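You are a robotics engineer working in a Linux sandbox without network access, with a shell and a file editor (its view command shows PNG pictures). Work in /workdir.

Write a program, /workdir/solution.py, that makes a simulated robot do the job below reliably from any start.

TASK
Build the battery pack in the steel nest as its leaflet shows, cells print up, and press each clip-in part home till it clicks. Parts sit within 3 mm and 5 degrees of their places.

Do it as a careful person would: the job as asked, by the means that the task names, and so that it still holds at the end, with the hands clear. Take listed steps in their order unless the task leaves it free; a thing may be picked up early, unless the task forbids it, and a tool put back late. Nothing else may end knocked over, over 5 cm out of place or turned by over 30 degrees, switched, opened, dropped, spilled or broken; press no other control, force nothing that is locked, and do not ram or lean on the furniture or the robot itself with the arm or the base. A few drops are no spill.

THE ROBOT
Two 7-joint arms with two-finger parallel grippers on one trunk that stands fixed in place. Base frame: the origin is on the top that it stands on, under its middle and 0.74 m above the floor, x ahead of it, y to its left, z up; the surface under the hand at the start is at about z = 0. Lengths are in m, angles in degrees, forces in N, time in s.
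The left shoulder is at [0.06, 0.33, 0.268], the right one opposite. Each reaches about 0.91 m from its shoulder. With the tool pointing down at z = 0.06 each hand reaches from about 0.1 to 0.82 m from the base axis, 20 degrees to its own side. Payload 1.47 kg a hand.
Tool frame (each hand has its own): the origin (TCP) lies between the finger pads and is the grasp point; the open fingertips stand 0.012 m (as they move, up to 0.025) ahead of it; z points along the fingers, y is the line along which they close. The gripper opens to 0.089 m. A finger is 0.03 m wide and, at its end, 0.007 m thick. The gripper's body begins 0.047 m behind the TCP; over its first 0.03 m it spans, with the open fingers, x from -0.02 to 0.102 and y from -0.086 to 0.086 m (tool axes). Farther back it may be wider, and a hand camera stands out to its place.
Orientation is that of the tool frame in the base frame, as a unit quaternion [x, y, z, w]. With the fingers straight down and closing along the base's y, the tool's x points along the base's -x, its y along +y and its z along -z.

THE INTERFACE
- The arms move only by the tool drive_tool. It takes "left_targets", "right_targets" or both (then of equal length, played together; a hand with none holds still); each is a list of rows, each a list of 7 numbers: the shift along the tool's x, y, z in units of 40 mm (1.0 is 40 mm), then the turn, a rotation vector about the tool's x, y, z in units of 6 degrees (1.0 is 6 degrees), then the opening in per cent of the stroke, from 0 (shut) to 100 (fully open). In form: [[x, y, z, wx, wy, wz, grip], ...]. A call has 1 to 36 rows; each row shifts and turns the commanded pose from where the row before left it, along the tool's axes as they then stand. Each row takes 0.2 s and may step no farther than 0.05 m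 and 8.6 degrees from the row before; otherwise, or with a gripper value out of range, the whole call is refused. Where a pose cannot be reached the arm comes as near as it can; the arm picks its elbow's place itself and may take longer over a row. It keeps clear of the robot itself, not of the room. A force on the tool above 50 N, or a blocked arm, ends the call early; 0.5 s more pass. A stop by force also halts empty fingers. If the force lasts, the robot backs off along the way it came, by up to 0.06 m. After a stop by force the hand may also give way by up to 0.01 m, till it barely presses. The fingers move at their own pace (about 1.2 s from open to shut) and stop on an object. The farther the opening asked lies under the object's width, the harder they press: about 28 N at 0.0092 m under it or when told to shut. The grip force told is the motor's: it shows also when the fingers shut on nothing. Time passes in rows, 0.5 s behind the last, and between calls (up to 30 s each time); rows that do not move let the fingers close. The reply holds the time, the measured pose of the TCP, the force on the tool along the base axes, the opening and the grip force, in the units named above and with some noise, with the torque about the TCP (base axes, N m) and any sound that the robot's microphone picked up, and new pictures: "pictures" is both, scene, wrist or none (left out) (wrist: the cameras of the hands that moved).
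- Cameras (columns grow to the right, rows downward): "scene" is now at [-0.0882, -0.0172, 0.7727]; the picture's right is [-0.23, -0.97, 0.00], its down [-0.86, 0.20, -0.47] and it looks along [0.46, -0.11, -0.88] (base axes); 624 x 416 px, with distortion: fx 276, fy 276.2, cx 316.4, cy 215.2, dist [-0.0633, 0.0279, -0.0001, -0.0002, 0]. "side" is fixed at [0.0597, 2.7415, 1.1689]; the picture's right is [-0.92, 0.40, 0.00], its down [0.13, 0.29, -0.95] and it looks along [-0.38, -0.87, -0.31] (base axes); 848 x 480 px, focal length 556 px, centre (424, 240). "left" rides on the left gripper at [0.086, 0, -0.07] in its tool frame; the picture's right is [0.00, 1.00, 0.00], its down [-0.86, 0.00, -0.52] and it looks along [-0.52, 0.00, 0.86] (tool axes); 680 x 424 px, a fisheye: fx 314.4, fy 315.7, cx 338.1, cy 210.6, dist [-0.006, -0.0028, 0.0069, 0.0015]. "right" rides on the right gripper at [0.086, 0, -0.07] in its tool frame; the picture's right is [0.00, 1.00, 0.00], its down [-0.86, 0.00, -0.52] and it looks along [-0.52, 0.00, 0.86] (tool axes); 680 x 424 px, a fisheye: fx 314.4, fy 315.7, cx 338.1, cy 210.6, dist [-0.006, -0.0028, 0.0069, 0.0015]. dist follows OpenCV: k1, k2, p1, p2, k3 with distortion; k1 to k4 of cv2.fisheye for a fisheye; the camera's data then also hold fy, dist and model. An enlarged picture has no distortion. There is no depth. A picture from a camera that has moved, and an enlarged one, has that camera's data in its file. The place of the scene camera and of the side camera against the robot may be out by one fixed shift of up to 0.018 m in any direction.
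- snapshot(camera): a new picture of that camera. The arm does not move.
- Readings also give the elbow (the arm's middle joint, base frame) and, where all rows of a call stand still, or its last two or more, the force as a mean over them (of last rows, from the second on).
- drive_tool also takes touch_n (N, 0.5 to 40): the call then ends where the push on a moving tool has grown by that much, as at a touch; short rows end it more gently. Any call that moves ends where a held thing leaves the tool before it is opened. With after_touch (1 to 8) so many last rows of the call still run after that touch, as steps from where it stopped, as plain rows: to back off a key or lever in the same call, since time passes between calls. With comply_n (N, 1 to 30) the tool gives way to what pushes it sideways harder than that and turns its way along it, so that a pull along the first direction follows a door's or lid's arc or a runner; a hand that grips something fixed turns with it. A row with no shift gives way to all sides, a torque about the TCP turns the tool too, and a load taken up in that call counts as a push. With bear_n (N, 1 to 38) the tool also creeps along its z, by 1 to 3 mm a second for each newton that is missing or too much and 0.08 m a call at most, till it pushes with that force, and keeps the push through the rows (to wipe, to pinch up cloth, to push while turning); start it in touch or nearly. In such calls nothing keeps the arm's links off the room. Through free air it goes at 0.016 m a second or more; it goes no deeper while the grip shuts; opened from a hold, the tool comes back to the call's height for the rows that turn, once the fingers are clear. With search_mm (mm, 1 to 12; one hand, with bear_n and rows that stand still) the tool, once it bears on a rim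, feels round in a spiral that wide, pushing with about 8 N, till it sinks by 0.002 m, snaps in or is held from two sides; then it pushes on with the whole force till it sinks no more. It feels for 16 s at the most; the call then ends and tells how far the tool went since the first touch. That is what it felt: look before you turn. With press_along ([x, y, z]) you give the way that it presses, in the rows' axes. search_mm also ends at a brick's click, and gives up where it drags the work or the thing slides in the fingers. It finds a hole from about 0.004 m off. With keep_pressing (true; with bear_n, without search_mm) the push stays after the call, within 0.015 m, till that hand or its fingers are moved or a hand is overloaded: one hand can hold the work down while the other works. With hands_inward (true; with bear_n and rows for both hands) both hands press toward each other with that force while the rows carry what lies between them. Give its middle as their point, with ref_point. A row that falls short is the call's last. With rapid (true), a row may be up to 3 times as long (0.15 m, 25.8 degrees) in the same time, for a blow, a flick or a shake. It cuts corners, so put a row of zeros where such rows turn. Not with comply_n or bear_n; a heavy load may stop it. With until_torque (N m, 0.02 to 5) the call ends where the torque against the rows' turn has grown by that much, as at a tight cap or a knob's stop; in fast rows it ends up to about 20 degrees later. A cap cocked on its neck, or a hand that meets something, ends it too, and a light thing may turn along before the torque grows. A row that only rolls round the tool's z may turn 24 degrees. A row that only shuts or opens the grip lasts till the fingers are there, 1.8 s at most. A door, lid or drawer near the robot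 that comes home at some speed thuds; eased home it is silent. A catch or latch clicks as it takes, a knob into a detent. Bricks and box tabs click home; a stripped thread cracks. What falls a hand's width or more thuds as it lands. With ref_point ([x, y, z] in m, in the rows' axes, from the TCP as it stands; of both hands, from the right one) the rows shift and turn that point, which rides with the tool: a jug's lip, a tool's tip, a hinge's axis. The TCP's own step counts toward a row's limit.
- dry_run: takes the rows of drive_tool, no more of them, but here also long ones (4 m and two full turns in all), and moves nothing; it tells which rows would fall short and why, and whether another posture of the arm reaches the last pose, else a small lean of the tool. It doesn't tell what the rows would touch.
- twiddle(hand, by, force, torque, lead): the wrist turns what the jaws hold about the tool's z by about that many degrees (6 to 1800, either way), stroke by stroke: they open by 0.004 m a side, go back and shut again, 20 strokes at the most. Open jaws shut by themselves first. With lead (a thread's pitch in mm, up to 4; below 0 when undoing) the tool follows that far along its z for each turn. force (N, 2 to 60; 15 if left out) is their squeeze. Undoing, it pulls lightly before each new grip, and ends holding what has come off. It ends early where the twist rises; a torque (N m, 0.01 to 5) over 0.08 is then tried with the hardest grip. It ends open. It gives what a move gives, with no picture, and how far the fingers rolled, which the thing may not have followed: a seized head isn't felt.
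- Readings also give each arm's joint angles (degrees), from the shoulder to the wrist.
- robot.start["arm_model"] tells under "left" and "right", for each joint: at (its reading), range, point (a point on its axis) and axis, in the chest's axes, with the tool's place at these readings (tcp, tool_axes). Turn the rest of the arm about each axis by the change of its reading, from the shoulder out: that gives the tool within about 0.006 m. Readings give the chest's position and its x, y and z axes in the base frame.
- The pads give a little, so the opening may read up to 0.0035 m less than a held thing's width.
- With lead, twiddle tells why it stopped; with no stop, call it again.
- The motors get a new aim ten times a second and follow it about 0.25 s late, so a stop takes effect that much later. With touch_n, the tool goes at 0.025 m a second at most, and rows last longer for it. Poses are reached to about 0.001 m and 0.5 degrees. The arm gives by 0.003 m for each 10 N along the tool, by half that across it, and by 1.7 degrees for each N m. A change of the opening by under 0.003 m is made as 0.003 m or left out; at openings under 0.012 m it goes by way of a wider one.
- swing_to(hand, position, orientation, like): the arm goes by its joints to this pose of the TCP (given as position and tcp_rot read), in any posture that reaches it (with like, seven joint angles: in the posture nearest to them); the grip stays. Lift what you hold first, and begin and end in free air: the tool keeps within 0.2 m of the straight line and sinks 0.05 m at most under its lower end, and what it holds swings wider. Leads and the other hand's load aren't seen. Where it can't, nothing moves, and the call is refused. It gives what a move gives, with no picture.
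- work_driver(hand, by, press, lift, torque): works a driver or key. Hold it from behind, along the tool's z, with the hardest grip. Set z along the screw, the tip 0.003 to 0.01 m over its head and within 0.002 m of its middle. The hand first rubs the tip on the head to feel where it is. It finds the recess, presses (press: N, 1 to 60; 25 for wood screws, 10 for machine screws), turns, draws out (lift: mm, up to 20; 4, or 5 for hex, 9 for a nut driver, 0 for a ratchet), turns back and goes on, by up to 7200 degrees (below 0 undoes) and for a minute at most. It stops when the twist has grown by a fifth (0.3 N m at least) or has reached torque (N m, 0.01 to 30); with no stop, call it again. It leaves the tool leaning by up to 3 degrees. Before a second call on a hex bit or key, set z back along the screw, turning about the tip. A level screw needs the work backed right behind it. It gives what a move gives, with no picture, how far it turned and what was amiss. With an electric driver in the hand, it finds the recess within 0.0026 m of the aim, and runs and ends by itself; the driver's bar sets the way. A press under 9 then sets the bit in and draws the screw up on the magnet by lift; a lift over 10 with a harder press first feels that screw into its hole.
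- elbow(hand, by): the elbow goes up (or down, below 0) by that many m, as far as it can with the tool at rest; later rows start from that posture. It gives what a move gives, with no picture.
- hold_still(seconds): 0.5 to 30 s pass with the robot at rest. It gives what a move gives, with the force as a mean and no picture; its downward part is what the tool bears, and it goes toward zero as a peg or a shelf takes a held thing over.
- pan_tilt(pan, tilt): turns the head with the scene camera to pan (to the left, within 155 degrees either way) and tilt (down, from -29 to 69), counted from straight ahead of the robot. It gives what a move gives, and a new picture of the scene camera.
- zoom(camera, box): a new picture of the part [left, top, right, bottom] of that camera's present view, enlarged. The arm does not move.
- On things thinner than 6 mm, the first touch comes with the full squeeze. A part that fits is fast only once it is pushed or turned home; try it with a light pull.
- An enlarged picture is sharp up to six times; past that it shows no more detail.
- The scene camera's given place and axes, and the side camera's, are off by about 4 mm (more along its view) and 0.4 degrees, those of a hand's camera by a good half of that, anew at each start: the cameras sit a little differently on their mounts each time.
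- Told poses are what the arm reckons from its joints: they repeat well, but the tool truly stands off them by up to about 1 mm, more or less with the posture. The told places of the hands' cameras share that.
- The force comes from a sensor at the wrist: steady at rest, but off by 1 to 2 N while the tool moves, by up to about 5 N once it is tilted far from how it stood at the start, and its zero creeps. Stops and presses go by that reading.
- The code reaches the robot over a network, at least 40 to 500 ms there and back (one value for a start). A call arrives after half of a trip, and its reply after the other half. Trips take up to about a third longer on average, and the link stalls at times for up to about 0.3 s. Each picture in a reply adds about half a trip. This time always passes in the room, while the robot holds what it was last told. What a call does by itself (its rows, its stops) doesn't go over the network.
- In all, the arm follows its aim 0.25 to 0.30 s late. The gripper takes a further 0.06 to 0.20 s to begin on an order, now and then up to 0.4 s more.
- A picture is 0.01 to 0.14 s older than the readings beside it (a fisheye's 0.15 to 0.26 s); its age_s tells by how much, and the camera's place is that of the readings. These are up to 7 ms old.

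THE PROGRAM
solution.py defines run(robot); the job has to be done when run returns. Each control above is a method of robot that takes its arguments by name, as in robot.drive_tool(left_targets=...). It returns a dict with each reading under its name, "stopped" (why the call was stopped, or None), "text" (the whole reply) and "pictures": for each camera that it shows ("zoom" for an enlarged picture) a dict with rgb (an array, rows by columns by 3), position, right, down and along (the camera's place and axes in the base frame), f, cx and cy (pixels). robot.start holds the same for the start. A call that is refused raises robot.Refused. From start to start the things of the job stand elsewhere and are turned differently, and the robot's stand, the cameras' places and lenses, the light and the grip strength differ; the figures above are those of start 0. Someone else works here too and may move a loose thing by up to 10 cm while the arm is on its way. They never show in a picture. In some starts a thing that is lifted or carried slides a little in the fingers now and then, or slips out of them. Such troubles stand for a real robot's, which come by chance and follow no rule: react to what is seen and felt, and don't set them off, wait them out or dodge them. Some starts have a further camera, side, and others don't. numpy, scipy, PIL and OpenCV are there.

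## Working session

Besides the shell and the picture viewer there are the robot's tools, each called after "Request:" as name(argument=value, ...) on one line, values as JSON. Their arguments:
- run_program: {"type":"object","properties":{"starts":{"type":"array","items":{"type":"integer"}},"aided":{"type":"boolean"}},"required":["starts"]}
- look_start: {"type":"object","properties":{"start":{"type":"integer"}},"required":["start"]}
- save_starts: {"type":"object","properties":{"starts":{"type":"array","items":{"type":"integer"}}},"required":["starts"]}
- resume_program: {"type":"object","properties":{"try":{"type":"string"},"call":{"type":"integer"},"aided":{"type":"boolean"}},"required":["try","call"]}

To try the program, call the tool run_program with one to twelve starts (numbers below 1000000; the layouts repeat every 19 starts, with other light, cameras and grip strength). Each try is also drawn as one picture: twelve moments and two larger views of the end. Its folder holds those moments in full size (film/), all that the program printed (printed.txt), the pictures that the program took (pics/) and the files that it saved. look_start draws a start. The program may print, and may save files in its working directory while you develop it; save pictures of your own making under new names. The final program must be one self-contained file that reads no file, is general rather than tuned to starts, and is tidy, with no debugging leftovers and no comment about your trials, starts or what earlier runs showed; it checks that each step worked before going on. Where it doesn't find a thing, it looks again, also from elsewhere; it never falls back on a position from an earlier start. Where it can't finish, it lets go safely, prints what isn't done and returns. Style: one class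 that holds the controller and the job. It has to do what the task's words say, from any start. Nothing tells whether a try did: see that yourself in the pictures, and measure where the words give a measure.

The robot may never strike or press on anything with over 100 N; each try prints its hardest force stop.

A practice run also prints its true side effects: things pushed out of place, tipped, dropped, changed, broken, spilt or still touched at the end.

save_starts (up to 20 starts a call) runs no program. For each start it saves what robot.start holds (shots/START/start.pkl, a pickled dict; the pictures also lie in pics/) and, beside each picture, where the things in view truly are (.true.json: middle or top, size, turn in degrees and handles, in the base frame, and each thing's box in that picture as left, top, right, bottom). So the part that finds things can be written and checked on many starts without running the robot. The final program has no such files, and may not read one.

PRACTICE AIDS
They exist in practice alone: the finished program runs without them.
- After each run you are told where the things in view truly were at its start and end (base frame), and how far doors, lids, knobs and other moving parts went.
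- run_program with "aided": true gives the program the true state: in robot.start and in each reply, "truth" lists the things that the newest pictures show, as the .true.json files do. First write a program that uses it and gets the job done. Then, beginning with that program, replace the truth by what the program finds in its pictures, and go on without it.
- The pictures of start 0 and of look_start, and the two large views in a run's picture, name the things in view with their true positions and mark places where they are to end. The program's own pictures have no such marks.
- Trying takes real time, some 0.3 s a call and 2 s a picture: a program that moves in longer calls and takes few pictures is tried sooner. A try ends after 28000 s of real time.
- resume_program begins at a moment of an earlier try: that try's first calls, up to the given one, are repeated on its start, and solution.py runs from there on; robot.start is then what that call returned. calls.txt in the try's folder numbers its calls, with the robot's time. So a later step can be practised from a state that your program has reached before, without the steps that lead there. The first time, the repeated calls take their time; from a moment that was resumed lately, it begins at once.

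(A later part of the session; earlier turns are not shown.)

```bash
cd /workdir/dev; cat src/55_match.py src/60_find.py
```

```text
    # --------------------------------------------------------- matching drawings to pictures

    def screens(self, view, others):
        """The planes of all that can hide something in this picture: the hand and the other solids."""
        return planes_of(placed(view.screens, view.tool) + others)

    def in_sight(self, shape, where, view, screens, points):
        """Which of these points of a shape at this pose the picture shows."""
        eye, world = view.camera[:3, 3], carry(where, points)
        shown = in_picture(view, pixels(view, carry(inv(view.camera), world)))
        shown[shown] = ~hidden(shape.planes, points[shown], carry(inv(where), eye[None])[0])
        shown[shown] = ~hidden(screens, world[shown] + 1.5 * unit(eye - world[shown]), eye)
        return shown

    def trace(self, shape, where, view, screens, step):
        """Compares the shape's edges with a picture, in steps of about the given length.

        Gives the steps in colour that lie across each edge point, how the point moves with the
        shape's and with the camera's pose, and what weight it deserves.
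        """
        into_camera = inv(view.camera) @ where
        points, facing, silhouette = outline_seen(shape.edges, inv(into_camera)[:3, 3])
        use = np.flatnonzero(facing & self.in_sight(shape, where, view, screens, shape.edges.points))
        if len(use) < 8:
            return None
        seen = carry(into_camera, points[use])
        at = pixels(view, seen)
        along = pixels(view, seen + 0.1 * shape.edges.along[use] @ into_camera[:3, :3].T) - at
        normals = unit(along[:, ::-1] * [1, -1])
        pixel_step = max(0.7, step * view.f / np.median(seen[:, 2]))
        offsets, strengths = edges_across(view, at, normals, pixel_step)
        slope = np.c_[normals, -np.sum(normals * seen[:, :2], axis=1) / seen[:, 2]] * view.f / seen[:, 2:] / pixel_step
        own = slope @ into_camera[:3, :3]
        length = np.clip(norm(along, axis=1) * seen[:, 2] / view.f / 0.1, 0, 1)
        return Record(offsets=offsets, strengths=strengths, at=at, weight=np.where(silhouette[use], 1, 0.6) * length,
                      by_pose=np.c_[own, np.radians(np.cross(points[use] - shape.middle, own))],
                      by_camera=-np.c_[slope, np.radians(np.cross(seen, slope))])

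    def fit(self, shape, start, views, others, reach, slack=FREE, play=CAMERA_PLAY):
        """Finds the pose near the start at which the shape's edges lie on those in the pictures, and judges it.

        reach is how far the edges may be off; slack is how far the pose may be, and play how far
        each camera's (three shifts, three turns).
        """
        where, centre, views = start, pose(shape.middle), [Record(**vars(view)) for view in views]
        screens = [self.screens(view, others) for view in views]
        firmness = np.r_[slack, np.tile(play, len(views))] ** -2.0
        moved = np.zeros(len(firmness))
        finest = max(0.1, shape.size / 900)
        steps = np.geomspace(max(reach / 3, finest), finest, int(np.log2(max(reach / 3 / finest, 1))) + 2)
        for step in np.r_[steps[0], steps]:
            traces = [(self.trace(shape, where, view, planes, step), own)
                      for view, planes, own in zip(views, screens, np.eye(len(views)))]
            traces = [(t, own) for t, own in traces if t]
            if not traces:
                break
            slopes = np.vstack([np.c_[t.by_pose, np.kron(own, t.by_camera)] for t, own in traces])
            offsets, strengths, weight = (np.concatenate([getattr(t, key) for t, _ in traces])
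                                          for key in ("offsets", "strengths", "weight"))
            change = np.zeros(len(firmness))
            for width in np.geomspace(3, 1, 7):
                share = strengths * np.exp(-0.5 * ((offsets - (slopes @ change)[:, None]) / width) ** 2)
                total = share.sum(1)
                trust = 0.15 * weight * total / (total + 0.2) / width ** 2
                aimed = np.sum(share * offsets, axis=1) / (total + 1e-9)
                change = np.linalg.solve(slopes.T @ (trust[:, None] * slopes) + np.diag(firmness),
                                         slopes.T @ (trust * aimed) - firmness * moved)
            moved += change
            where = where @ centre @ pose(change[:3], change[3:6]) @ inv(centre)
            for view, nudge in zip(views, change[6:].reshape(-1, 6)):
                view.camera = view.camera @ pose(nudge[:3], nudge[3:])
        match = self.judge(shape, where, views, screens)
        match.strain = firmness @ moved ** 2
        return match

    def judge(self, shape, where, views, screens):
        """How well the pictures bear out the shape at this pose."""
        support, weight = [np.zeros(0)], [np.zeros(0)]
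        agreement, area, colours = [np.zeros(0)], [np.zeros(0)], [np.zeros(0, str)]
        faces = shape.faces
        for view, planes in zip(views, screens):
            trace = self.trace(shape, where, view, planes, shape.size / 300)
            if trace:
                support.append(np.max(trace.strengths * np.exp(-0.5 * (trace.offsets / 1.3) ** 2), axis=1))
                weight.append(trace.weight)
            into_camera = inv(view.camera) @ where
            facing = np.sum(unit(inv(into_camera)[:3, 3] - faces.points) * faces.normals, axis=1)
            use = np.flatnonzero((facing > 0.2) & self.in_sight(shape, where, view, planes, faces.points))
            if len(use):
                tones = tones_at(view, pixels(view, carry(into_camera, faces.points[use]))[None], 1.5)[0]
                tones /= self.white(view.hand)
                agreement.append(sum(likeness(tones, c) * (faces.colours[use] == c) for c in set(faces.colours[use])))
                area.append(faces.areas[use] * facing[use])
                colours.append(faces.colours[use])
        support, weight, agreement, area, colours = map(np.concatenate, (support, weight, agreement, area, colours))
        by_colour = {c: (area[colours == c].sum(), np.average(agreement[colours == c], weights=area[colours == c]))
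                     for c in set(colours)}
        return Record(pose=where, views=views, evidence=(support - 0.3) @ weight / (120 * len(views)),
                      edges=support @ weight / (weight.sum() + 1), colour=agreement @ area / (area.sum() + 1),
                      by_colour=by_colour)

    def flattened(self, view, centre, half, cell):
        """The picture as it falls on the level plane through the centre, and which cells of that it covers."""
        steps = cell * np.arange(-half, half + 1)
        seen = carry(inv(view.camera), centre + np.dstack([*np.meshgrid(steps, steps), np.zeros((len(steps),) * 2)]))
        at = pixels(view, seen)
        blur = 0.45 * cell * view.f / max(seen[half, half, 2], 50)
        return tones_at(view, at, blur), in_picture(view, at) & (seen[..., 2] > 1)

    def search(self, shape, views, centre, span, turns, ground, cell):
        """Tries the shape in all the turns, resting on the ground, within the span of the centre.

        Gives the best score and pose for each turn and level of the ground, the best first.
        """
        reach, rim = int(np.ceil(span / cell)), int((0.75 * shape.size + 15) / cell)
        around = ground(centre + (span + shape.size / 3) * lattice(*[np.linspace(-1, 1, 21)] * 2, [0]))
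        levels, counts = np.unique(4 * np.round(around / 4), return_counts=True)
        floors = [levels[k] for k in np.argsort(-counts) if counts[k] > 4 and levels[k] < 70][:3] or [0]
        rests = np.array([-carry(turns, shape.corners)[..., 2].min(1) + floor for floor in floors]).ravel()
        tries = shifted(np.tile(turns, (len(floors), 1, 1)), centre * [1, 1, 0] + rests[:, None] * Z)
        middle = np.array([*centre[:2], np.median(rests)])
        sketch = sketch_of(shape)
        taken = ground(middle[:2] + np.dstack(np.meshgrid(*[cell * np.arange(-reach, reach + 1)] * 2)))
        scores = np.repeat([np.float32(-0.15) * (taken > floor + 3) for floor in floors], len(turns), axis=0)
        for view in views:
            image, covered = self.flattened(view, middle, reach + rim, cell)
            maps = edge_maps(image) + [likeness(image / self.white(view.hand), colour) for colour in sketch.colours]
            windows = sliding_window_view(np.where(covered, maps, 0.15).astype(np.float32), scores.shape[1:], (1, 2))
            for first in range(0, len(tries), 400):
                layers, cast, weights = cast_sketch(sketch, tries[first:first + 400], view.camera[:3, 3], middle[2])
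                at = np.clip(np.round((cast - middle[:2]) / cell).astype(int) + rim, 0, 2 * rim)
                for k, weight in enumerate(np.float32(weights / len(views))):
                    use = np.flatnonzero(weight)
                    shown = windows[layers[k, use], at[k, use, 1], at[k, use, 0]].reshape(len(use), scores[0].size)
                    scores[first + k] += (weight[use] @ shown).reshape(scores[0].shape)
        row, column = np.unravel_index(scores.reshape(len(tries), -1).argmax(1), scores.shape[1:])
        best, poses = scores.max((1, 2)), shifted(tries, cell * np.c_[column - reach, row - reach, 0 * row])
        return np.sort(best)[::-1], poses[np.argsort(-best)]

    # ------------------------------------------------------------------------- finding things

    def identify(self, part, views, centre, span, tries, guesses=()):
        """The match that explains the pictures best, within the span of the centre or near one of the guesses."""
        shape, others = SHAPES[part.kind], self.scenery(without=part)
        ground, under = self.relief(0, without=part), planes_of(others)
        starts = []
        for start in self.search(shape, views, centre, span, RESTING[part.kind], ground, shape.size / 22)[1]:
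            if all(apart(shape, start, other) > 0.2 * shape.size for other in starts):
                starts.append(start)
            if len(starts) == tries:
                break

        def tried(start):
            match = self.fit(shape, start, views, others, max(3, shape.size / 12), (4, 4, 4, 15, 15, 15))
            body = carry(match.pose, np.vstack([shape.corners, shape.edges.points]))
            sunk = np.mean(inside(under, body + 2 * Z) | (body[:, 2] < -2.5))
            afloat = np.min(body[:, 2] - ground(body)) - 3
            area, agreement = match.by_colour.get(MARKS.get(part.kind), (0, 0))
            match.marked = min(area / 20, 1) * (2 * agreement - 1)
            match.merit = match.evidence + 0.5 * match.colour + 0.25 * match.marked - 2 * sunk - 0.03 * max(0, afloat)
            return match
        best = max(map(tried, [*starts, *guesses]), key=lambda match: match.merit)
        return max([best, *map(tried, twins(shape, best.pose, (X, Y, Z))[1:])], key=lambda match: match.merit)

    def shows_colour(self, shape, view, place):
        """Whether the picture shows enough of the shape's main colour round the place."""
        image, covered = self.flattened(view, place, 20, 2.0)
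        return np.sum(likeness(image / self.white(view.hand), shape.solids[0].colour) * covered) > shape.size / 2

    def leads(self, part, views, places):
        """The likeliest spots for the part round each place that shows its colour, with the picture; the best first."""
        shape, found = SHAPES[part.kind], []
        ground, turns = self.relief(0, without=part, columns=True), RESTING[part.kind]
        turns = turns[np.abs(turns[:, 2, :3]).max(1) > 0.99]
        off_centre = []
        for view in views:
            at = pixels(view, carry(inv(view.camera), places))
            clear = in_picture(view, at) & ~hidden(self.screens(view, []), places, view.camera[:3, 3])
            off_centre.append(np.where(clear, np.abs(at / view.rgb.shape[1::-1] - 0.5).max(1), np.inf))
        for place, offs in zip(places, np.transpose(off_centre)):
            for k in np.argsort(offs)[:1 if offs.min() < 0.3 else 2]:
                if np.isfinite(offs[k]) and self.shows_colour(shape, views[k], place):
                    scores, poses = self.search(shape, [views[k]], place, 38, turns, ground, max(1.5, shape.size / 30))
                    middles = carry(poses, shape.middle[None])[:, 0]
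                    scores = scores - 0.15 * (ground(middles) > self.board[2, 3] + 10)
                    first = np.argmax(scores)
                    elsewhere = norm((middles - middles[first])[:, :2], axis=1) > 0.7 * shape.size
                    second = np.argmax(np.where(elsewhere, scores, -1))
                    found += [(scores[n], middles[n], views[k]) for n in {first, second}]
        return [lead[1:] for lead in sorted(found, key=lambda lead: -lead[0])]

    def ruled_out(self, part, place):
        """Whether the place has been mistaken for the part's, or its twin lies there."""
        twins_at = [self.middle_of(other) for other in self.parts
                    if other is not part and other.kind == part.kind and other.pose is not None and not other.home]
        return any(norm((place - other)[:2]) < 0.4 * SHAPES[part.kind].size for other in part.mistaken + twins_at)

    def spot(self, part, views, places):
        """Looks for the part round the places, in pictures from above, and notes its rough pose. False if in doubt."""
        shape, matches, tried = SHAPES[part.kind], [], []
        for place, view in self.leads(part, views, places):
            repeats = sum(norm(place - other) < 0.4 * shape.size for other in tried)
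            if len(tried) < 9 and repeats < 2 and not self.ruled_out(part, place):
                tried.append(place)
                match = self.identify(part, [view], place, 4 + shape.size / 6, 4)
                if match.merit > 0.3 and not self.ruled_out(part, carry(match.pose, shape.middle[None])[0]):
                    matches.append(match)
        matches.sort(key=lambda match: -match.merit)
        part.pose = matches[0].pose if matches else None
        rivals = [match.merit for match in matches if apart(shape, match.pose, part.pose) > 1.5 * shape.size]
        return bool(matches) and matches[0].merit > max([0.6, *rivals]) + 0.25

    def middle_of(self, part):
        return carry(part.pose, SHAPES[part.kind].middle[None])[0]

    def measure_nest(self, near):
        """The nest's pose, measured from close by. None if it doesn't stand near the given pose."""
        views, pack = [], placed(self.built(), near @ CHASSIS_IN_NEST)
        for _ in range(3):
            views += filter(None, [self.look_at(near[:3, 3] + 15 * Z, 105, 260, 25, views)])
        match = self.fit(SHAPES["nest"], near, views, pack, 6, LEVEL)
        return pose(match.pose[:3, 3], turn_between(np.eye(4), match.pose)[2] * Z) if match.edges > 0.6 else None

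    def find_kit(self):
        """Finds the kit board from high up, and then measures the nest on it from close by."""
        for place in np.array([[300.0, y, 0] for y in (-200, -480, 100, -340, -50, 400)]):
            view = self.look_at(place, 330, 560)
            if view is None:
                continue
            start = self.search(SHAPES["kit"], [view], place, 240, RESTING["kit"], self.relief(0), 6)[1][0]
            match = self.fit(SHAPES["kit"], start, [view], [], 12, LEVEL)
            if match.evidence > 0.6:
                self.board = self.nest = shifted(match.pose, (KIT_BOARD_THICKNESS - match.pose[2, 3]) * Z)
                self.board = self.nest = self.measure_nest(self.nest)
                if self.nest is not None:
                    return True
        return False

    def follow_nest(self):
        """The nest stands loose: finds it again, where it was or else round there, in case it has been pushed."""
        found = self.measure_nest(self.nest)
        view = self.look_at(self.nest[:3, 3], 230, 480) if found is None else None
        if view:
            shape = shape_of(DRAWINGS["nest"] + placed(self.built(), CHASSIS_IN_NEST))
            turns = np.array([pose(turn=yaw * Z) @ pose(turn=self.nest[:3, :3]) for yaw in range(-60, 61, 3)])
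            start = self.search(shape, [view], self.nest[:3, 3], 130, turns @ pose(-shape.middle),
                                lambda points: np.full(points.shape[:-1], self.nest[2, 3] + shape.low[2]), 4)[1][0]
            found = self.measure_nest(self.fit(shape, start, [view], [], 8, LEVEL).pose)
        if found is not None:
            found[2, 3] = self.nest[2, 3]
            if apart(SHAPES["nest"], found, self.nest) > 1.5:
                self.nest = found
        for part in self.parts:
            if part.home:
                part.pose = self.pack() @ part.seat

    def survey(self, parts, slant=0):
        """Looks for the parts all over the kit board and round it. Gives those whose place is still in doubt."""
        tiles = carry(self.board, SURVEY_TILES)
        views = list(filter(None, (self.look_at(tile, 175 + 2 * slant, 420, slant) for tile in tiles)))
        wider = 74 if slant else 0
        places = carry(self.board, lattice(spaced(-330 - wider, 330 + wider, 74), spaced(-270 - wider, 215, 74), [5]))
        easiest_first = sorted(parts, key=lambda part: {"black": 1, "white": 2}.get(DRAWINGS[part.kind][0].colour, 0))
        return [part for part in easiest_first if not self.spot(part, views, places)]

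    def examine(self, part):
        """Measures the part from close by, from several sides. False if it isn't where it was thought to be."""
        shape, views, facing = SHAPES[part.kind], [], None
        centre, distance = self.middle_of(part), max(185, 1.45 * shape.size)
        for attempt in range(5):
            views += filter(None, [self.look_at(centre, shape.size / 2 + 20, distance, 32, views, facing)])
            if attempt == 0 or not views:
                continue
            match = self.identify(part, views[-3:], centre, 10 + shape.size / 8, 8, [part.pose])
            if match.edges < 0.66 or match.colour < 0.45:
                if attempt > 1 and (match.edges < 0.5 or match.colour < 0.3):
                    return False
                continue
            part.pose = self.settled(part, match.pose)
            centre, facing = self.middle_of(part), part.pose[:3, 2]
            if part.kind not in MARKS or match.marked > 0.4 or facing[2] < -0.5 or attempt == 4:
                return True
        return False

    def settled(self, part, where):
        """The measured pose, laid flat if it nearly is and set down on what is under it if it nearly rests there."""
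        shape = SHAPES[part.kind]
        where = max(alike(part.kind, where), key=lambda twin: twin[2, 2])
        if apart(shape, where, levelled(shape, where)) < 1.2:
            where = levelled(shape, where)
        body = carry(where, np.vstack([shape.corners, shape.edges.points]))
        gap = np.min(body[:, 2] - self.relief(0, without=part)(body))
        return shifted(where, -gap * Z) if abs(gap) < 2.5 else where

    def locate(self, part):
        """Finds and measures the part: where it was, else round there, else anywhere."""
        for effort in range(6):
            if part.pose is not None:
                if self.examine(part):
                    return True
                part.last_seen, part.pose = self.middle_of(part), None
                part.mistaken = part.mistaken + [part.last_seen] if effort in (1, 2) else []
            if effort == 0 and part.last_seen is not None:
                view = self.look_at(part.last_seen, 175, 420)
                around = part.last_seen * [1, 1, 0] + lattice(*[spaced(-148, 148, 74)] * 2, [13])
                self.spot(part, [view] if view else [], around)
            if part.pose is None and effort < 5:
                self.survey([part], (0, 0, 25, 0, 35)[effort])
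        return False
```

```bash
cd /workdir/dev; cat src/70_plan.py src/80_handle.py
```

```text
    # ------------------------------------------------------------------------------- planning

    def pack(self):
        """The pose of the chassis in the nest."""
        return self.nest @ CHASSIS_IN_NEST

    def built(self):
        """The solids of the pack so far, in its own frame."""
        return [body for part in self.parts if part.home for body in placed(DRAWINGS[part.kind], part.seat)]

    def seats(self, part):
        """The goals that put the part into the pack.

        A goal holds the poses that would do and their costs, the shape by which the place is
        found with that shape's pose, and how far above its pose the part may come to rest.
        """
        landmark = shape_of(self.built() or placed(DRAWINGS["nest"], inv(CHASSIS_IN_NEST)))
        short = 2.5 if part.kind in SETTING_FORCE else 0
        return [Record(poses=seat[None], costs=0, landmark=landmark, origin=self.pack(), short=short, final=True)
                for seat in alike(part.kind, self.pack() @ part.seat) if seat[2, 2] > 0]

    def stands(self, part, hand, lying):
        """The goal that sets the part down on a free spot of the kit board, lying like this but turned any way."""
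        shape = SHAPES[part.kind]
        spots = carry(self.board, lattice(spaced(-250, 250, 12), spaced(-60, 190, 12), [0]))
        room = sum(self.relief(margin + shape.size / 2, without=part)(spots) < spots[:, 2] + 1
                   for margin in (5, 15, 25, 40))
        footprint = spots[:, None] + shape.size / 2 * lattice([-1, 1], [-1, 1], [0])
        on_board = self.relief(0, without=part)(footprint).min(1) > spots[:, 2] - 1
        dislike = 0.6 * (4 - room) + ((norm(spots - self.column(hand), axis=1) - 380) / 170) ** 2
        dislike += 30 * ((room == 0) | ~on_board)
        chosen = []
        for k in np.argsort(dislike):
            if len(chosen) < 3 and all(norm(spots[k] - spots[other]) > 60 for other in chosen):
                chosen.append(k)
        centred = pose(turn=lying[:3, :3]) @ pose(-shape.middle)
        turns = np.array([pose(turn=yaw * Z) @ centred for yaw in range(0, 360, 30)])
        corners = carry(turns[0], shape.corners)
        poses = np.concatenate([shifted(turns, spots[k] - corners[:, 2].min() * Z) for k in chosen])
        footing = np.delete(shape.high - shape.low, np.argmax(np.abs(lying[2, :3]))).min()
        costs = np.repeat(dislike[chosen], len(turns)) + np.ptp(corners[:, 2]) / footing / 3 + EXTRA_MOVE
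        return Record(poses=poses, costs=costs, landmark=None, short=0, final=False)

    def stages(self, part, hand, turns_left):
        """The goals that set the part down so many quarter turns from upright. The fuse stands only in its holder."""
        if part.kind == "fuse" and turns_left == 0:
            origin = self.board @ FUSE_IN_HOLDER
            return [Record(poses=seat[None], costs=EXTRA_MOVE, landmark=FUSE_HOLDER, origin=origin, short=2.5,
                           final=False) for seat in alike("fuse", origin)]
        return [self.stands(part, hand, lying) for lying in RESTING[part.kind][::40]
                if np.abs(lying[2, :3]).max() > 0.99 and turns_to_go(lying) == turns_left]

    def tightness(self, part, tools, widths, margin=1):
        """How tight the fingers' ends are at each of the tool poses; infinite where they don't fit."""
        near, far = self.relief(margin, without=part), self.relief(3.5, without=part)
        lean = angle_between(tools[:, :3, 2], -Z)
        cost = np.full(len(tools), np.inf)
        for width, use in batches(np.where(lean < 76 - 4 * margin, widths, np.inf)):
            points = carry(tools[use], sweep_points(width, width + 2 * SIDE_ROOM))
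            room, wide = ((points[..., 2] - under(points)).min(1) for under in (near, far))
            cost[use] = np.where(room < LEAST_ROOM, np.inf, 0.5 * (wide < 0) + 0.15 * np.exp(-room / 1.5))
        return cost + (lean / 62) ** 2 + (lean / 66) ** 6

    def awkwardness(self, part, hand, tools, widths):
        """The arm's posture at each of the tool poses, and how awkward it is for the arm and the hand's body."""
        cost, joints = np.full(len(tools), np.inf), np.zeros((len(tools), 7))
        grounds = self.relief(4, part), self.relief(14, part), self.relief(5, part, outskirts=True)
        for width, use in batches(widths):
            opening = width + 2 * SIDE_ROOM
            points = carry(tools[use], np.vstack([HAND_BODY_POINTS, wire_points(knuckles(opening), 8)]))
            near, far, outside = ((points[..., 2] - under(points)).min(1) for under in grounds)
            leeway = self.leeway(hand, carry(tools[use], hand_points(opening)))
            dislike = np.exp(-near / 8) + 0.7 * (far < 0) + 5 * np.exp(-leeway / 14)
            dislike += (outside < 0) * (2.5 - outside / 12)
            cost[use] = np.where((near < 3) | (leeway < 3), np.inf, dislike)
        use = np.flatnonzero(np.isfinite(cost))
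        if len(use):
            joints[use], strain = self.postures(hand, tools[use])
            cost[use] += 0.6 * strain
        return joints, cost

    def reaches(self, part, hand, poses, tools, widths):
        """The postures and their awkwardness for each of the grips on the part at each of the poses."""
        pairs = (poses @ tools[:, None]).reshape(-1, 4, 4)
        joints, cost = self.awkwardness(part, hand, pairs, np.repeat(widths, len(poses)))
        return joints.reshape(len(tools), len(poses), 7), cost.reshape(len(tools), len(poses))

    def crowding(self, hand, tools):
        """A rough cost for how near the hand comes to the robot itself at each tool pose, rolled the better way."""
        outline = np.concatenate([body.corners for body in HAND_BODY])
        leeway = np.max([self.leeway(hand, carry(tools @ roll, outline)) for roll in ROLLS], axis=0)
        return 5 * np.exp(-np.maximum(leeway, -10) / 14)

    def plans(self, part, grips, lyings, hand, goals):
        """The grips with which the hand can bring the part to a goal, with the cost from each way that it may lie."""
        taking = grips.costs + self.tightness(part, lyings[0] @ grips.tools, grips.widths)
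        taking += (angle_between(lyings[0, 2, :3], grips.tools[:, :3, 1]) / 30 - 3) ** 2
        usable, found = np.flatnonzero(np.isfinite(taking)), []
        crowding = self.crowding(hand, lyings[0] @ grips.tools[usable])
        for goal in goals:
            placing = shifted(goal.poses[np.argmin(goal.costs)], goal.short * Z) @ grips.tools[usable]
            cost = taking[usable] + self.tightness(part, placing, grips.widths[usable])
            order = np.argsort(cost + crowding)[:np.isfinite(cost).sum()]
            order = order[np.sort(np.unique(grips.families[usable[order]], return_index=True)[1])]
            count, enough = 24 if goal.landmark else 10, len(found) + 4
            for first in range(0, min(len(order), 4 * count), count):
                if len(found) < enough:
                    chosen = order[first:first + count]
                    found += self.tried_grips(part, hand, lyings, goal, grips, usable[chosen], cost[chosen])
        return found

    def tried_grips(self, part, hand, lyings, goal, grips, chosen, cost):
        """The plans that the arm can carry out with the chosen grips, each rolled either way."""
        tools = np.concatenate([grips.tools[chosen] @ roll for roll in ROLLS])
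        widths, cost = np.tile(grips.widths[chosen], 2), np.tile(cost, 2)
        joints, before = self.reaches(part, hand, lyings, tools, widths)
        use, found = np.flatnonzero(np.isfinite(before).any(1)), []
        for k, ends, after in zip(use, *self.reaches(part, hand, goal.poses, tools[use], widths[use])):
            swing = np.abs(ends - joints[k][:, None]).max(2)
            costs = cost[k] + before[k] + np.min(after + goal.costs + swing / 250, axis=1)
            if np.isfinite(costs).any():
                found.append(Record(hand=hand, grasp=lyings[0] @ tools[k], grip=tools[k], width=widths[k],
                                    joints=joints[k, 0], rough=grips.rough, goal=goal, costs=costs))
        return found

    def can_take(self, plan):
        """Whether the arm can get to the plan's grasp. The robot is asked if that lies close to its own body."""
        opening = plan.width + 2 * SIDE_ROOM
        if plan.hand != self.working or self.leeway(plan.hand, carry(plan.grasp, hand_points(opening))) > 35:
            return True
        self.set_opening(plan.hand, opening)
        answers = (self.rehearse(plan.hand, [shifted(plan.grasp, rise * Z)]) for rise in (0, 60))
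        return all("no clear posture" not in answer for answer in answers)

    def best_plan(self, part):
        """The best next move for the part: into its seat, or a turn toward upright, or first out into the open."""
        shape, grips = SHAPES[part.kind], grips_on(part.kind)
        goals = {hand: self.seats(part) + self.stages(part, hand, turns_to_go(part.pose) - 1) for hand in HANDS}
        found = []

        def cost(plan):
            differences = [norm(turn_between(plan.grasp, other)) / 25 + norm((plan.grasp - other)[:3, 3]) / 150
                           for other in part.failed]
            return plan.costs[0] + sum(5 * np.exp(-difference) for difference in differences)

        def keep_best(plans):
            ranked = sorted((plan for plan in plans if np.isfinite(cost(plan))), key=cost)
            found.extend(itertools.islice(filter(self.can_take, ranked), 1))
        for hand in HANDS:
            if all(cost(plan) > 8 for plan in found):
                keep_best(self.plans(part, grips, part.pose[None], hand, goals[hand]))
        for hand in HANDS:
            if all(cost(plan) > 11 and (not plan.rough or cost(plan) > 22) for plan in found):
                clearing = self.stands(part, hand, part.pose)
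                flat = np.array([levelled(shape, lying) for lying in clearing.poses])
                onward = [plan.costs for other in HANDS for plan in self.plans(part, grips, flat, other, goals[other])]
                clearing.costs = clearing.costs + np.min([np.full(len(flat), 25.0), *onward], axis=0)
                clearing.short = 8
                keep_best(self.plans(part, pinches_on(shape, part.pose), part.pose[None], hand, [clearing]))
        return min(found, key=cost, default=None)

    # ------------------------------------------------------------------------- handling parts

    def feel(self, hand, goal, force=3.0, step=1.5):
        """Moves gently toward the goal till something is in the way. Gives how far short of the goal that is."""
        way = unit((goal - self.aim[hand])[:3, 3])
        self.drive(hand, [goal], step, touch_n=force)
        return max(0, (goal - self.tool(hand))[:3, 3] @ way - RECOIL) if self.reading["stopped"] else 0

    def bear_down(self, hand, goal, limit):
        """Pushes down toward the goal, harder and harder up to the limit or a click, and eases off again.

        The arm gives under the load, sideways too, so it is steered to keep the push on its line.
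        """
        start, unloaded, clicks = self.aim[hand], self.force(hand), self.clicks
        for _ in range(18):
            force, tool = self.force(hand) - unloaded, self.tool(hand)
            if tool[2, 3] < goal[2, 3] or force[2] > (limit - 1 if self.clicks == clicks else 12):
                break
            line = goal if self.load else blend(start, goal, np.clip(force[2] / 10, 0, 1))
            step = 0.9 * (line - tool)[:3, 3] + (0 if self.load else GIVE * force)
            step[2] = -GIVE[2] * min(7, limit - force[2])
            aim = shifted(self.aim[hand], step)
            self.call("drive_tool", **{hand + "_targets": self.rows(hand, [aim] * 3, 1, 8)})
            self.aim[hand] = self.tool(hand) if self.reading["stopped"] else aim
            if self.reading["stopped"]:
                break
        self.drive(hand, [pose(self.tool(hand)[:3, 3], goal[:3, :3])], 4)

    def close_up(self, hand, shape, where):
        return self.photo(hand, carry(where, shape.middle[None])[0], shape.size / 2 + 12)

    def holding(self):
        """Whether something keeps the working hand's fingers from closing as far as they were told to."""
        hand = self.working
        return self.reading[hand + "_grasp_force"] > 2 and self.gap(hand) > self.opening[hand] + 0.5

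    def pick(self, part, plan):
        """Takes the part as planned and lifts it. False if it isn't in the hand then."""
        hand, shape, grasp = plan.hand, SHAPES[part.kind], plan.grasp
        up = way_out(grasp)
        lift = up * max(30, np.ptp(carry(part.pose, shape.corners)[:, 2]) + 14)
        if not self.take_over(hand):
            return False
        self.set_opening(hand, plan.width + 2 * SIDE_ROOM)
        if not self.travel(hand, shifted(grasp, lift), plan.joints, [grasp]):
            return False
        upright = np.abs(part.pose[2, :3])
        match = self.fit(shape, part.pose, [self.close_up(hand, shape, part.pose)], self.scenery(without=part), 4,
                         np.r_[3 - 2 * upright, 0.3 + 3 * upright], FIXED)
        if match.edges < 0.55 or apart(shape, match.pose, part.pose) > 6:
            return False
        grasp = match.pose @ inv(part.pose) @ grasp
        tips = carry(plan.grasp, wire_points(fingertips(self.opening[hand]), 4))
        room = np.min(tips[:, 2] - self.relief(0, without=part)(tips)) / up[2]
        self.drive(hand, [shifted(grasp, lift * 0.6)])
        clear = self.feel(hand, shifted(grasp, 4 * up)) < 1
        beyond = room + 2 if room < 3 else 0
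        short = self.feel(hand, shifted(grasp, -beyond * up), 2.5, 0.6) if clear else np.inf
        if short > beyond + 2.5:
            self.drive(hand, [shifted(grasp, lift)])
            return False
        if self.reading["stopped"]:
            grasp = shifted(grasp, (short - beyond + (room if beyond else LEAST_ROOM)) * up)
        self.drive(hand, [grasp])
        self.set_opening(hand, max(0, plan.width - SQUEEZE[part.kind]))
        firm = 3 if part.kind in SOFT else 9
        while plan.rough and self.opening[hand] > 0 and self.reading[hand + "_grasp_force"] < firm:
            self.set_opening(hand, max(0, self.opening[hand] - 4))
        if not self.holding() or self.gap(hand) > plan.width + 3:
            self.set_opening(hand, plan.width + 2 * SIDE_ROOM)
            self.drive(hand, [shifted(grasp, lift)], 10)
            return False
        self.load = Record(hand=hand, part=part, pose=inv(plan.grip), width=plan.width, plan=plan)
        self.drive(hand, [shifted(grasp, lift)], 8)
        return True

    def measure_load(self):
        """Finds how the part lies in the hand, also if it has slid or turned there. False if that doesn't show."""
        load, shape = self.load, SHAPES[self.load.part.kind]
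        if load.plan.rough:
            return self.holding()
        view = self.close_up(load.hand, shape, self.tool(load.hand) @ load.pose)
        closing = np.abs(load.pose[1, :3])
        if load.part.kind in SOFT:
            squashed = np.diag([*(1 - np.round(closing) * (1 - self.gap(load.hand) / load.width)), 1])
            shape = shape_of(placed(shape.solids, pose(shape.middle) @ squashed @ pose(-shape.middle)))

        def merit(match):
            slid = apart(shape, match.pose, view.tool @ load.pose) / shape.size
            return match.evidence + 0.3 * match.colour - 0.003 * match.strain - 0.4 * slid

        def best_of(slides, play):
            pivot = pose((0, 0, finger_reach(load.width) - 5))
            slack = np.r_[play - (play - 0.4) * closing, 0.7 + 4 * play * closing]
            starts = [view.tool @ pivot @ pose((x, 0, z), pitch * Y) @ inv(pivot) @ load.pose for x, z, pitch in slides]
            return max((self.fit(shape, start, [view], [], 3, slack, FIXED) for start in starts), key=merit)
        match = best_of([(0, 0, 0)], 1.0)
        if match.edges < 0.85 or match.strain > 3:
            match = best_of([(0, 0, 0), (-2.5, 0, 0), (2.5, 0, 0), (0, 0, -7), (0, 0, 7)], 1.5)
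        if match.edges < 0.72:
            match = best_of(lattice((-6, 0, 6), (-6, 0, 6), (-30, -15, 0, 15, 30)), 3.0)
        if match.edges > 0.55:
            load.pose = inv(view.tool) @ match.pose
        return match.edges > 0.55 and self.holding()

    def load_solids(self):
        return placed(DRAWINGS[self.load.part.kind], self.load.pose) if self.load else []

    def over(self, hand, target):
        """The tool's pose straight above the target at which the fingers and their load clear all round there."""
        points = carry(target, wire_points(fingertips(self.opening[hand]) + self.load_solids(), 8))
        return shifted(target, max(10, 10 + np.max(self.relief(45)(points) - points[:, 2])) * Z)

    def sight(self, target, joints, goal):
        """Takes the load toward the target, to where the camera sees the goal's landmark well. Gives its pose."""
        hand, shape = self.load.hand, goal.landmark
        above, lens = self.over(hand, target), self.robot.start["pictures"][hand]
        screens = finger_solids(self.gap(hand)) + HAND_BODY[:1] + self.load_solids()

        def worth(tool):
            view = Record(rgb=lens["rgb"], f=lens["f"], centre=np.array([lens["cx"], lens["cy"]]),
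                          camera=tool @ self.mount[hand], tool=tool, screens=screens)
            facing = outline_seen(shape.edges, carry(inv(goal.origin), view.camera[None, :3, 3])[0])[1]
            shown = self.in_sight(shape, goal.origin, view, self.screens(view, []), shape.edges.points)
            return np.sqrt(np.mean(shown & facing)) - norm((tool - above)[:3, 3]) / 400
        sideways = unit(target[:3, 1] * [1, 1, 0])
        tools = [shifted(above, by * sideways + abs(by) / 3 * Z) for by in (0, -55, 55)]
        for tool in sorted(tools, key=worth, reverse=True):
            if self.holding() and self.travel(hand, tool, joints, [above, target]):
                view = self.close_up(hand, shape, goal.origin)
                view.screens = screens
                match = self.fit(shape, goal.origin, [view], [], 5, (4, 4, 1.5, 0.15, 0.15, 1.5), FIXED)
                if match.edges > 0.5:
                    return match.pose
        return None

    def land(self, aimed):
        """Lowers the load onto the aimed pose. Gives how far above that it comes to rest."""
        hand = self.load.hand
        self.drive(hand, [shifted(aimed, (self.aim[hand] - aimed)[2, 3] * Z)])
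        return self.feel(hand, shifted(aimed, -1.5 * Z), 4, 1.2) - 1.5

    def insert(self, target, slack, force):
        """Lowers the load to the target, feeling round for the way in if it lands high. False if it finds none."""
        hand, clicks, heights = self.load.hand, self.clicks, []
        self.drive(hand, [self.over(hand, target)], 15)
        aims = [shifted(target, self.nest[:3, :3] @ offset) for offset in PROBES]
        for aimed in aims:
            heights.append(self.land(aimed))
            if self.clicks > clicks or not self.holding() or heights[-1] < slack / 2 and not force:
                return self.clicks > clicks or self.holding()
            if force and heights[-1] < slack + 1:
                self.bear_down(hand, shifted(aimed, 1.5 * Z), force)
                return True
            self.drive(hand, [shifted(aimed, (heights[-1] + 3.5) * Z)])
        if min(heights) < slack and self.land(aims[np.argmin(heights)]) < slack and self.holding():
            return True
        self.drive(hand, [self.over(hand, target)], 8)
        return False

    def ways_to(self, goals):
        """The goals' poses that the load can be brought to as it lies in the hand now, the best first."""
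        hand, part, ways = self.load.hand, self.load.part, []
        for goal in goals:
            tools, widths = goal.poses @ inv(self.load.pose), np.full(len(goal.poses), self.load.width)
            joints, cost = self.awkwardness(part, hand, tools, widths)
            raised = shifted(tools, (goal.short + (1.5 if goal.landmark else 3)) * Z)
            cost += self.tightness(part, raised, widths, margin=0)
            cost += goal.costs + np.abs(joints - self.joints(hand)).max(1) / 250
            ways += [Record(goal=goal, pose=goal.poses[k], tool=tools[k], joints=joints[k], cost=cost[k])
                     for k in np.flatnonzero(np.isfinite(cost))]
        return sorted(ways, key=lambda way: way.cost)

    def bring(self, goals):
        """Takes the load to the best of the goals and lets go of it. False if it is still in the hand, or lost."""
        hand, part, unreached = self.load.hand, self.load.part, 0
        for _ in range(3):
            ways = self.ways_to(goals)[unreached:] if self.holding() else []
            if not ways:
                break
            way, slack, force, shift = ways[0], 2 * (8 + ways[0].goal.short), None, np.eye(4)
            if way.goal.landmark:
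                origin = self.sight(way.tool, way.joints, way.goal)
                if origin is None:
                    unreached += 1
                    continue
                slack, force, shift = SLACK[part.kind], SETTING_FORCE.get(part.kind), origin @ inv(way.goal.origin)
            elif not self.travel(hand, self.over(hand, way.tool), way.joints, [way.tool]):
                unreached += 1
                continue
            before = self.load.pose
            if not self.measure_load():
                break
            slid = apart(SHAPES[part.kind], before, self.load.pose)
            fits = slid < 2 or slid < 5 and any(np.allclose(other.pose, way.pose) for other in self.ways_to([way.goal]))
            if fits and self.insert(shift @ way.pose @ inv(self.load.pose), slack, force):
                self.let_go()
                return True
        return False

    def let_go(self):
        """Opens the fingers and draws them up and away."""
        hand, part, width = self.load.hand, self.load.part, self.load.width
        part.pose = self.tool(hand) @ self.load.pose
        self.load = None
        self.set_opening(hand, width + 2 * SIDE_ROOM)
        here = self.aim[hand]
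        self.drive(hand, [shifted(here, (self.over(hand, here) - here)[2, 3] * way_out(here))], 8)

    def put_away(self):
        """Frees the hand: sets the load down on the kit board or where it came from, or notes that it is lost."""
        hand, part, plan = self.load.hand, self.load.part, self.load.plan
        goals = [Record(**{**vars(goal), "costs": goal.costs + 3 * turns})
                 for turns in range(3) for goal in self.stages(part, hand, turns)]
        if self.bring(goals):
            return
        if self.holding():
            self.travel(hand, shifted(self.over(hand, plan.grasp), 15 * Z), plan.joints)
        if self.holding():
            self.feel(hand, shifted(self.aim[hand], -self.aim[hand][2, 3] * Z))
            self.let_go()
        else:
            part.pose = self.tool(hand) @ self.load.pose
            part.last_seen = self.middle_of(part) * [1, 1, 0] + 13 * Z
            part.pose, self.load = None, None
            self.drive(hand, [self.over(hand, self.aim[hand])], 8)

    def move(self, part, plan):
        """Carries the plan out. False if that went wrong; the hand is empty afterwards in any case."""
        if self.pick(part, plan) and self.measure_load() and self.bring([plan.goal]):
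            return True
        part.failed.append(plan.grasp)
        if self.load:
            self.put_away()
        return False

    def press(self, part):
        """Sets the shut fingertips on top of the part and presses it home, drawing it upright if it leans."""
        shape = SHAPES[part.kind]
        upright = 0.85 * shape.high[2] * (Z - part.pose[:3, 2]) * [1, 1, 0]
        summit = shape.corners[shape.corners[:, 2] > shape.high[2] - 0.5]
        spot = self.pack() @ part.seat @ pose((*(summit.min(0) + summit.max(0))[:2] / 2, shape.high[2]))
        tools = np.array([spot @ pose(turn=yaw * Z) @ POINTING_DOWN @ pose((x, 0, -finger_reach(0)))
                          for yaw in range(0, 360, 90) for x in (-9, -6, 0, 6, 9)])
        points = carry(tools, wire_points(fingertips(0), 3))
        tight = sum(weight * ((points[..., 2] - self.relief(margin, without=part)(points)).min(1) < 1)
                    for margin, weight in ((1.5, 100), (3.5, 3)))
        for hand in self.hands():
            joints, cost = self.awkwardness(part, hand, tools, np.zeros(len(tools)))
            cost += tight + norm((tools - spot)[:, :2, 3], axis=1) / 4 + np.abs(joints - self.joints(hand)).max(1) / 250
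            for k in np.argsort(cost)[:min(3, np.sum(cost < 100))]:
                if not self.take_over(hand):
                    break
                self.set_opening(hand, 0)
                if self.travel(hand, self.over(hand, tools[k]), joints[k], [shifted(tools[k], -15 * Z)]):
                    above = self.aim[hand]
                    if self.feel(hand, shifted(tools[k], -2 * Z)) < SLACK[part.kind] + 6:
                        self.bear_down(hand, shifted(self.aim[hand], upright - 15 * Z), HARDEST_PUSH)
                    self.drive(hand, [above], 8)
                    return
```

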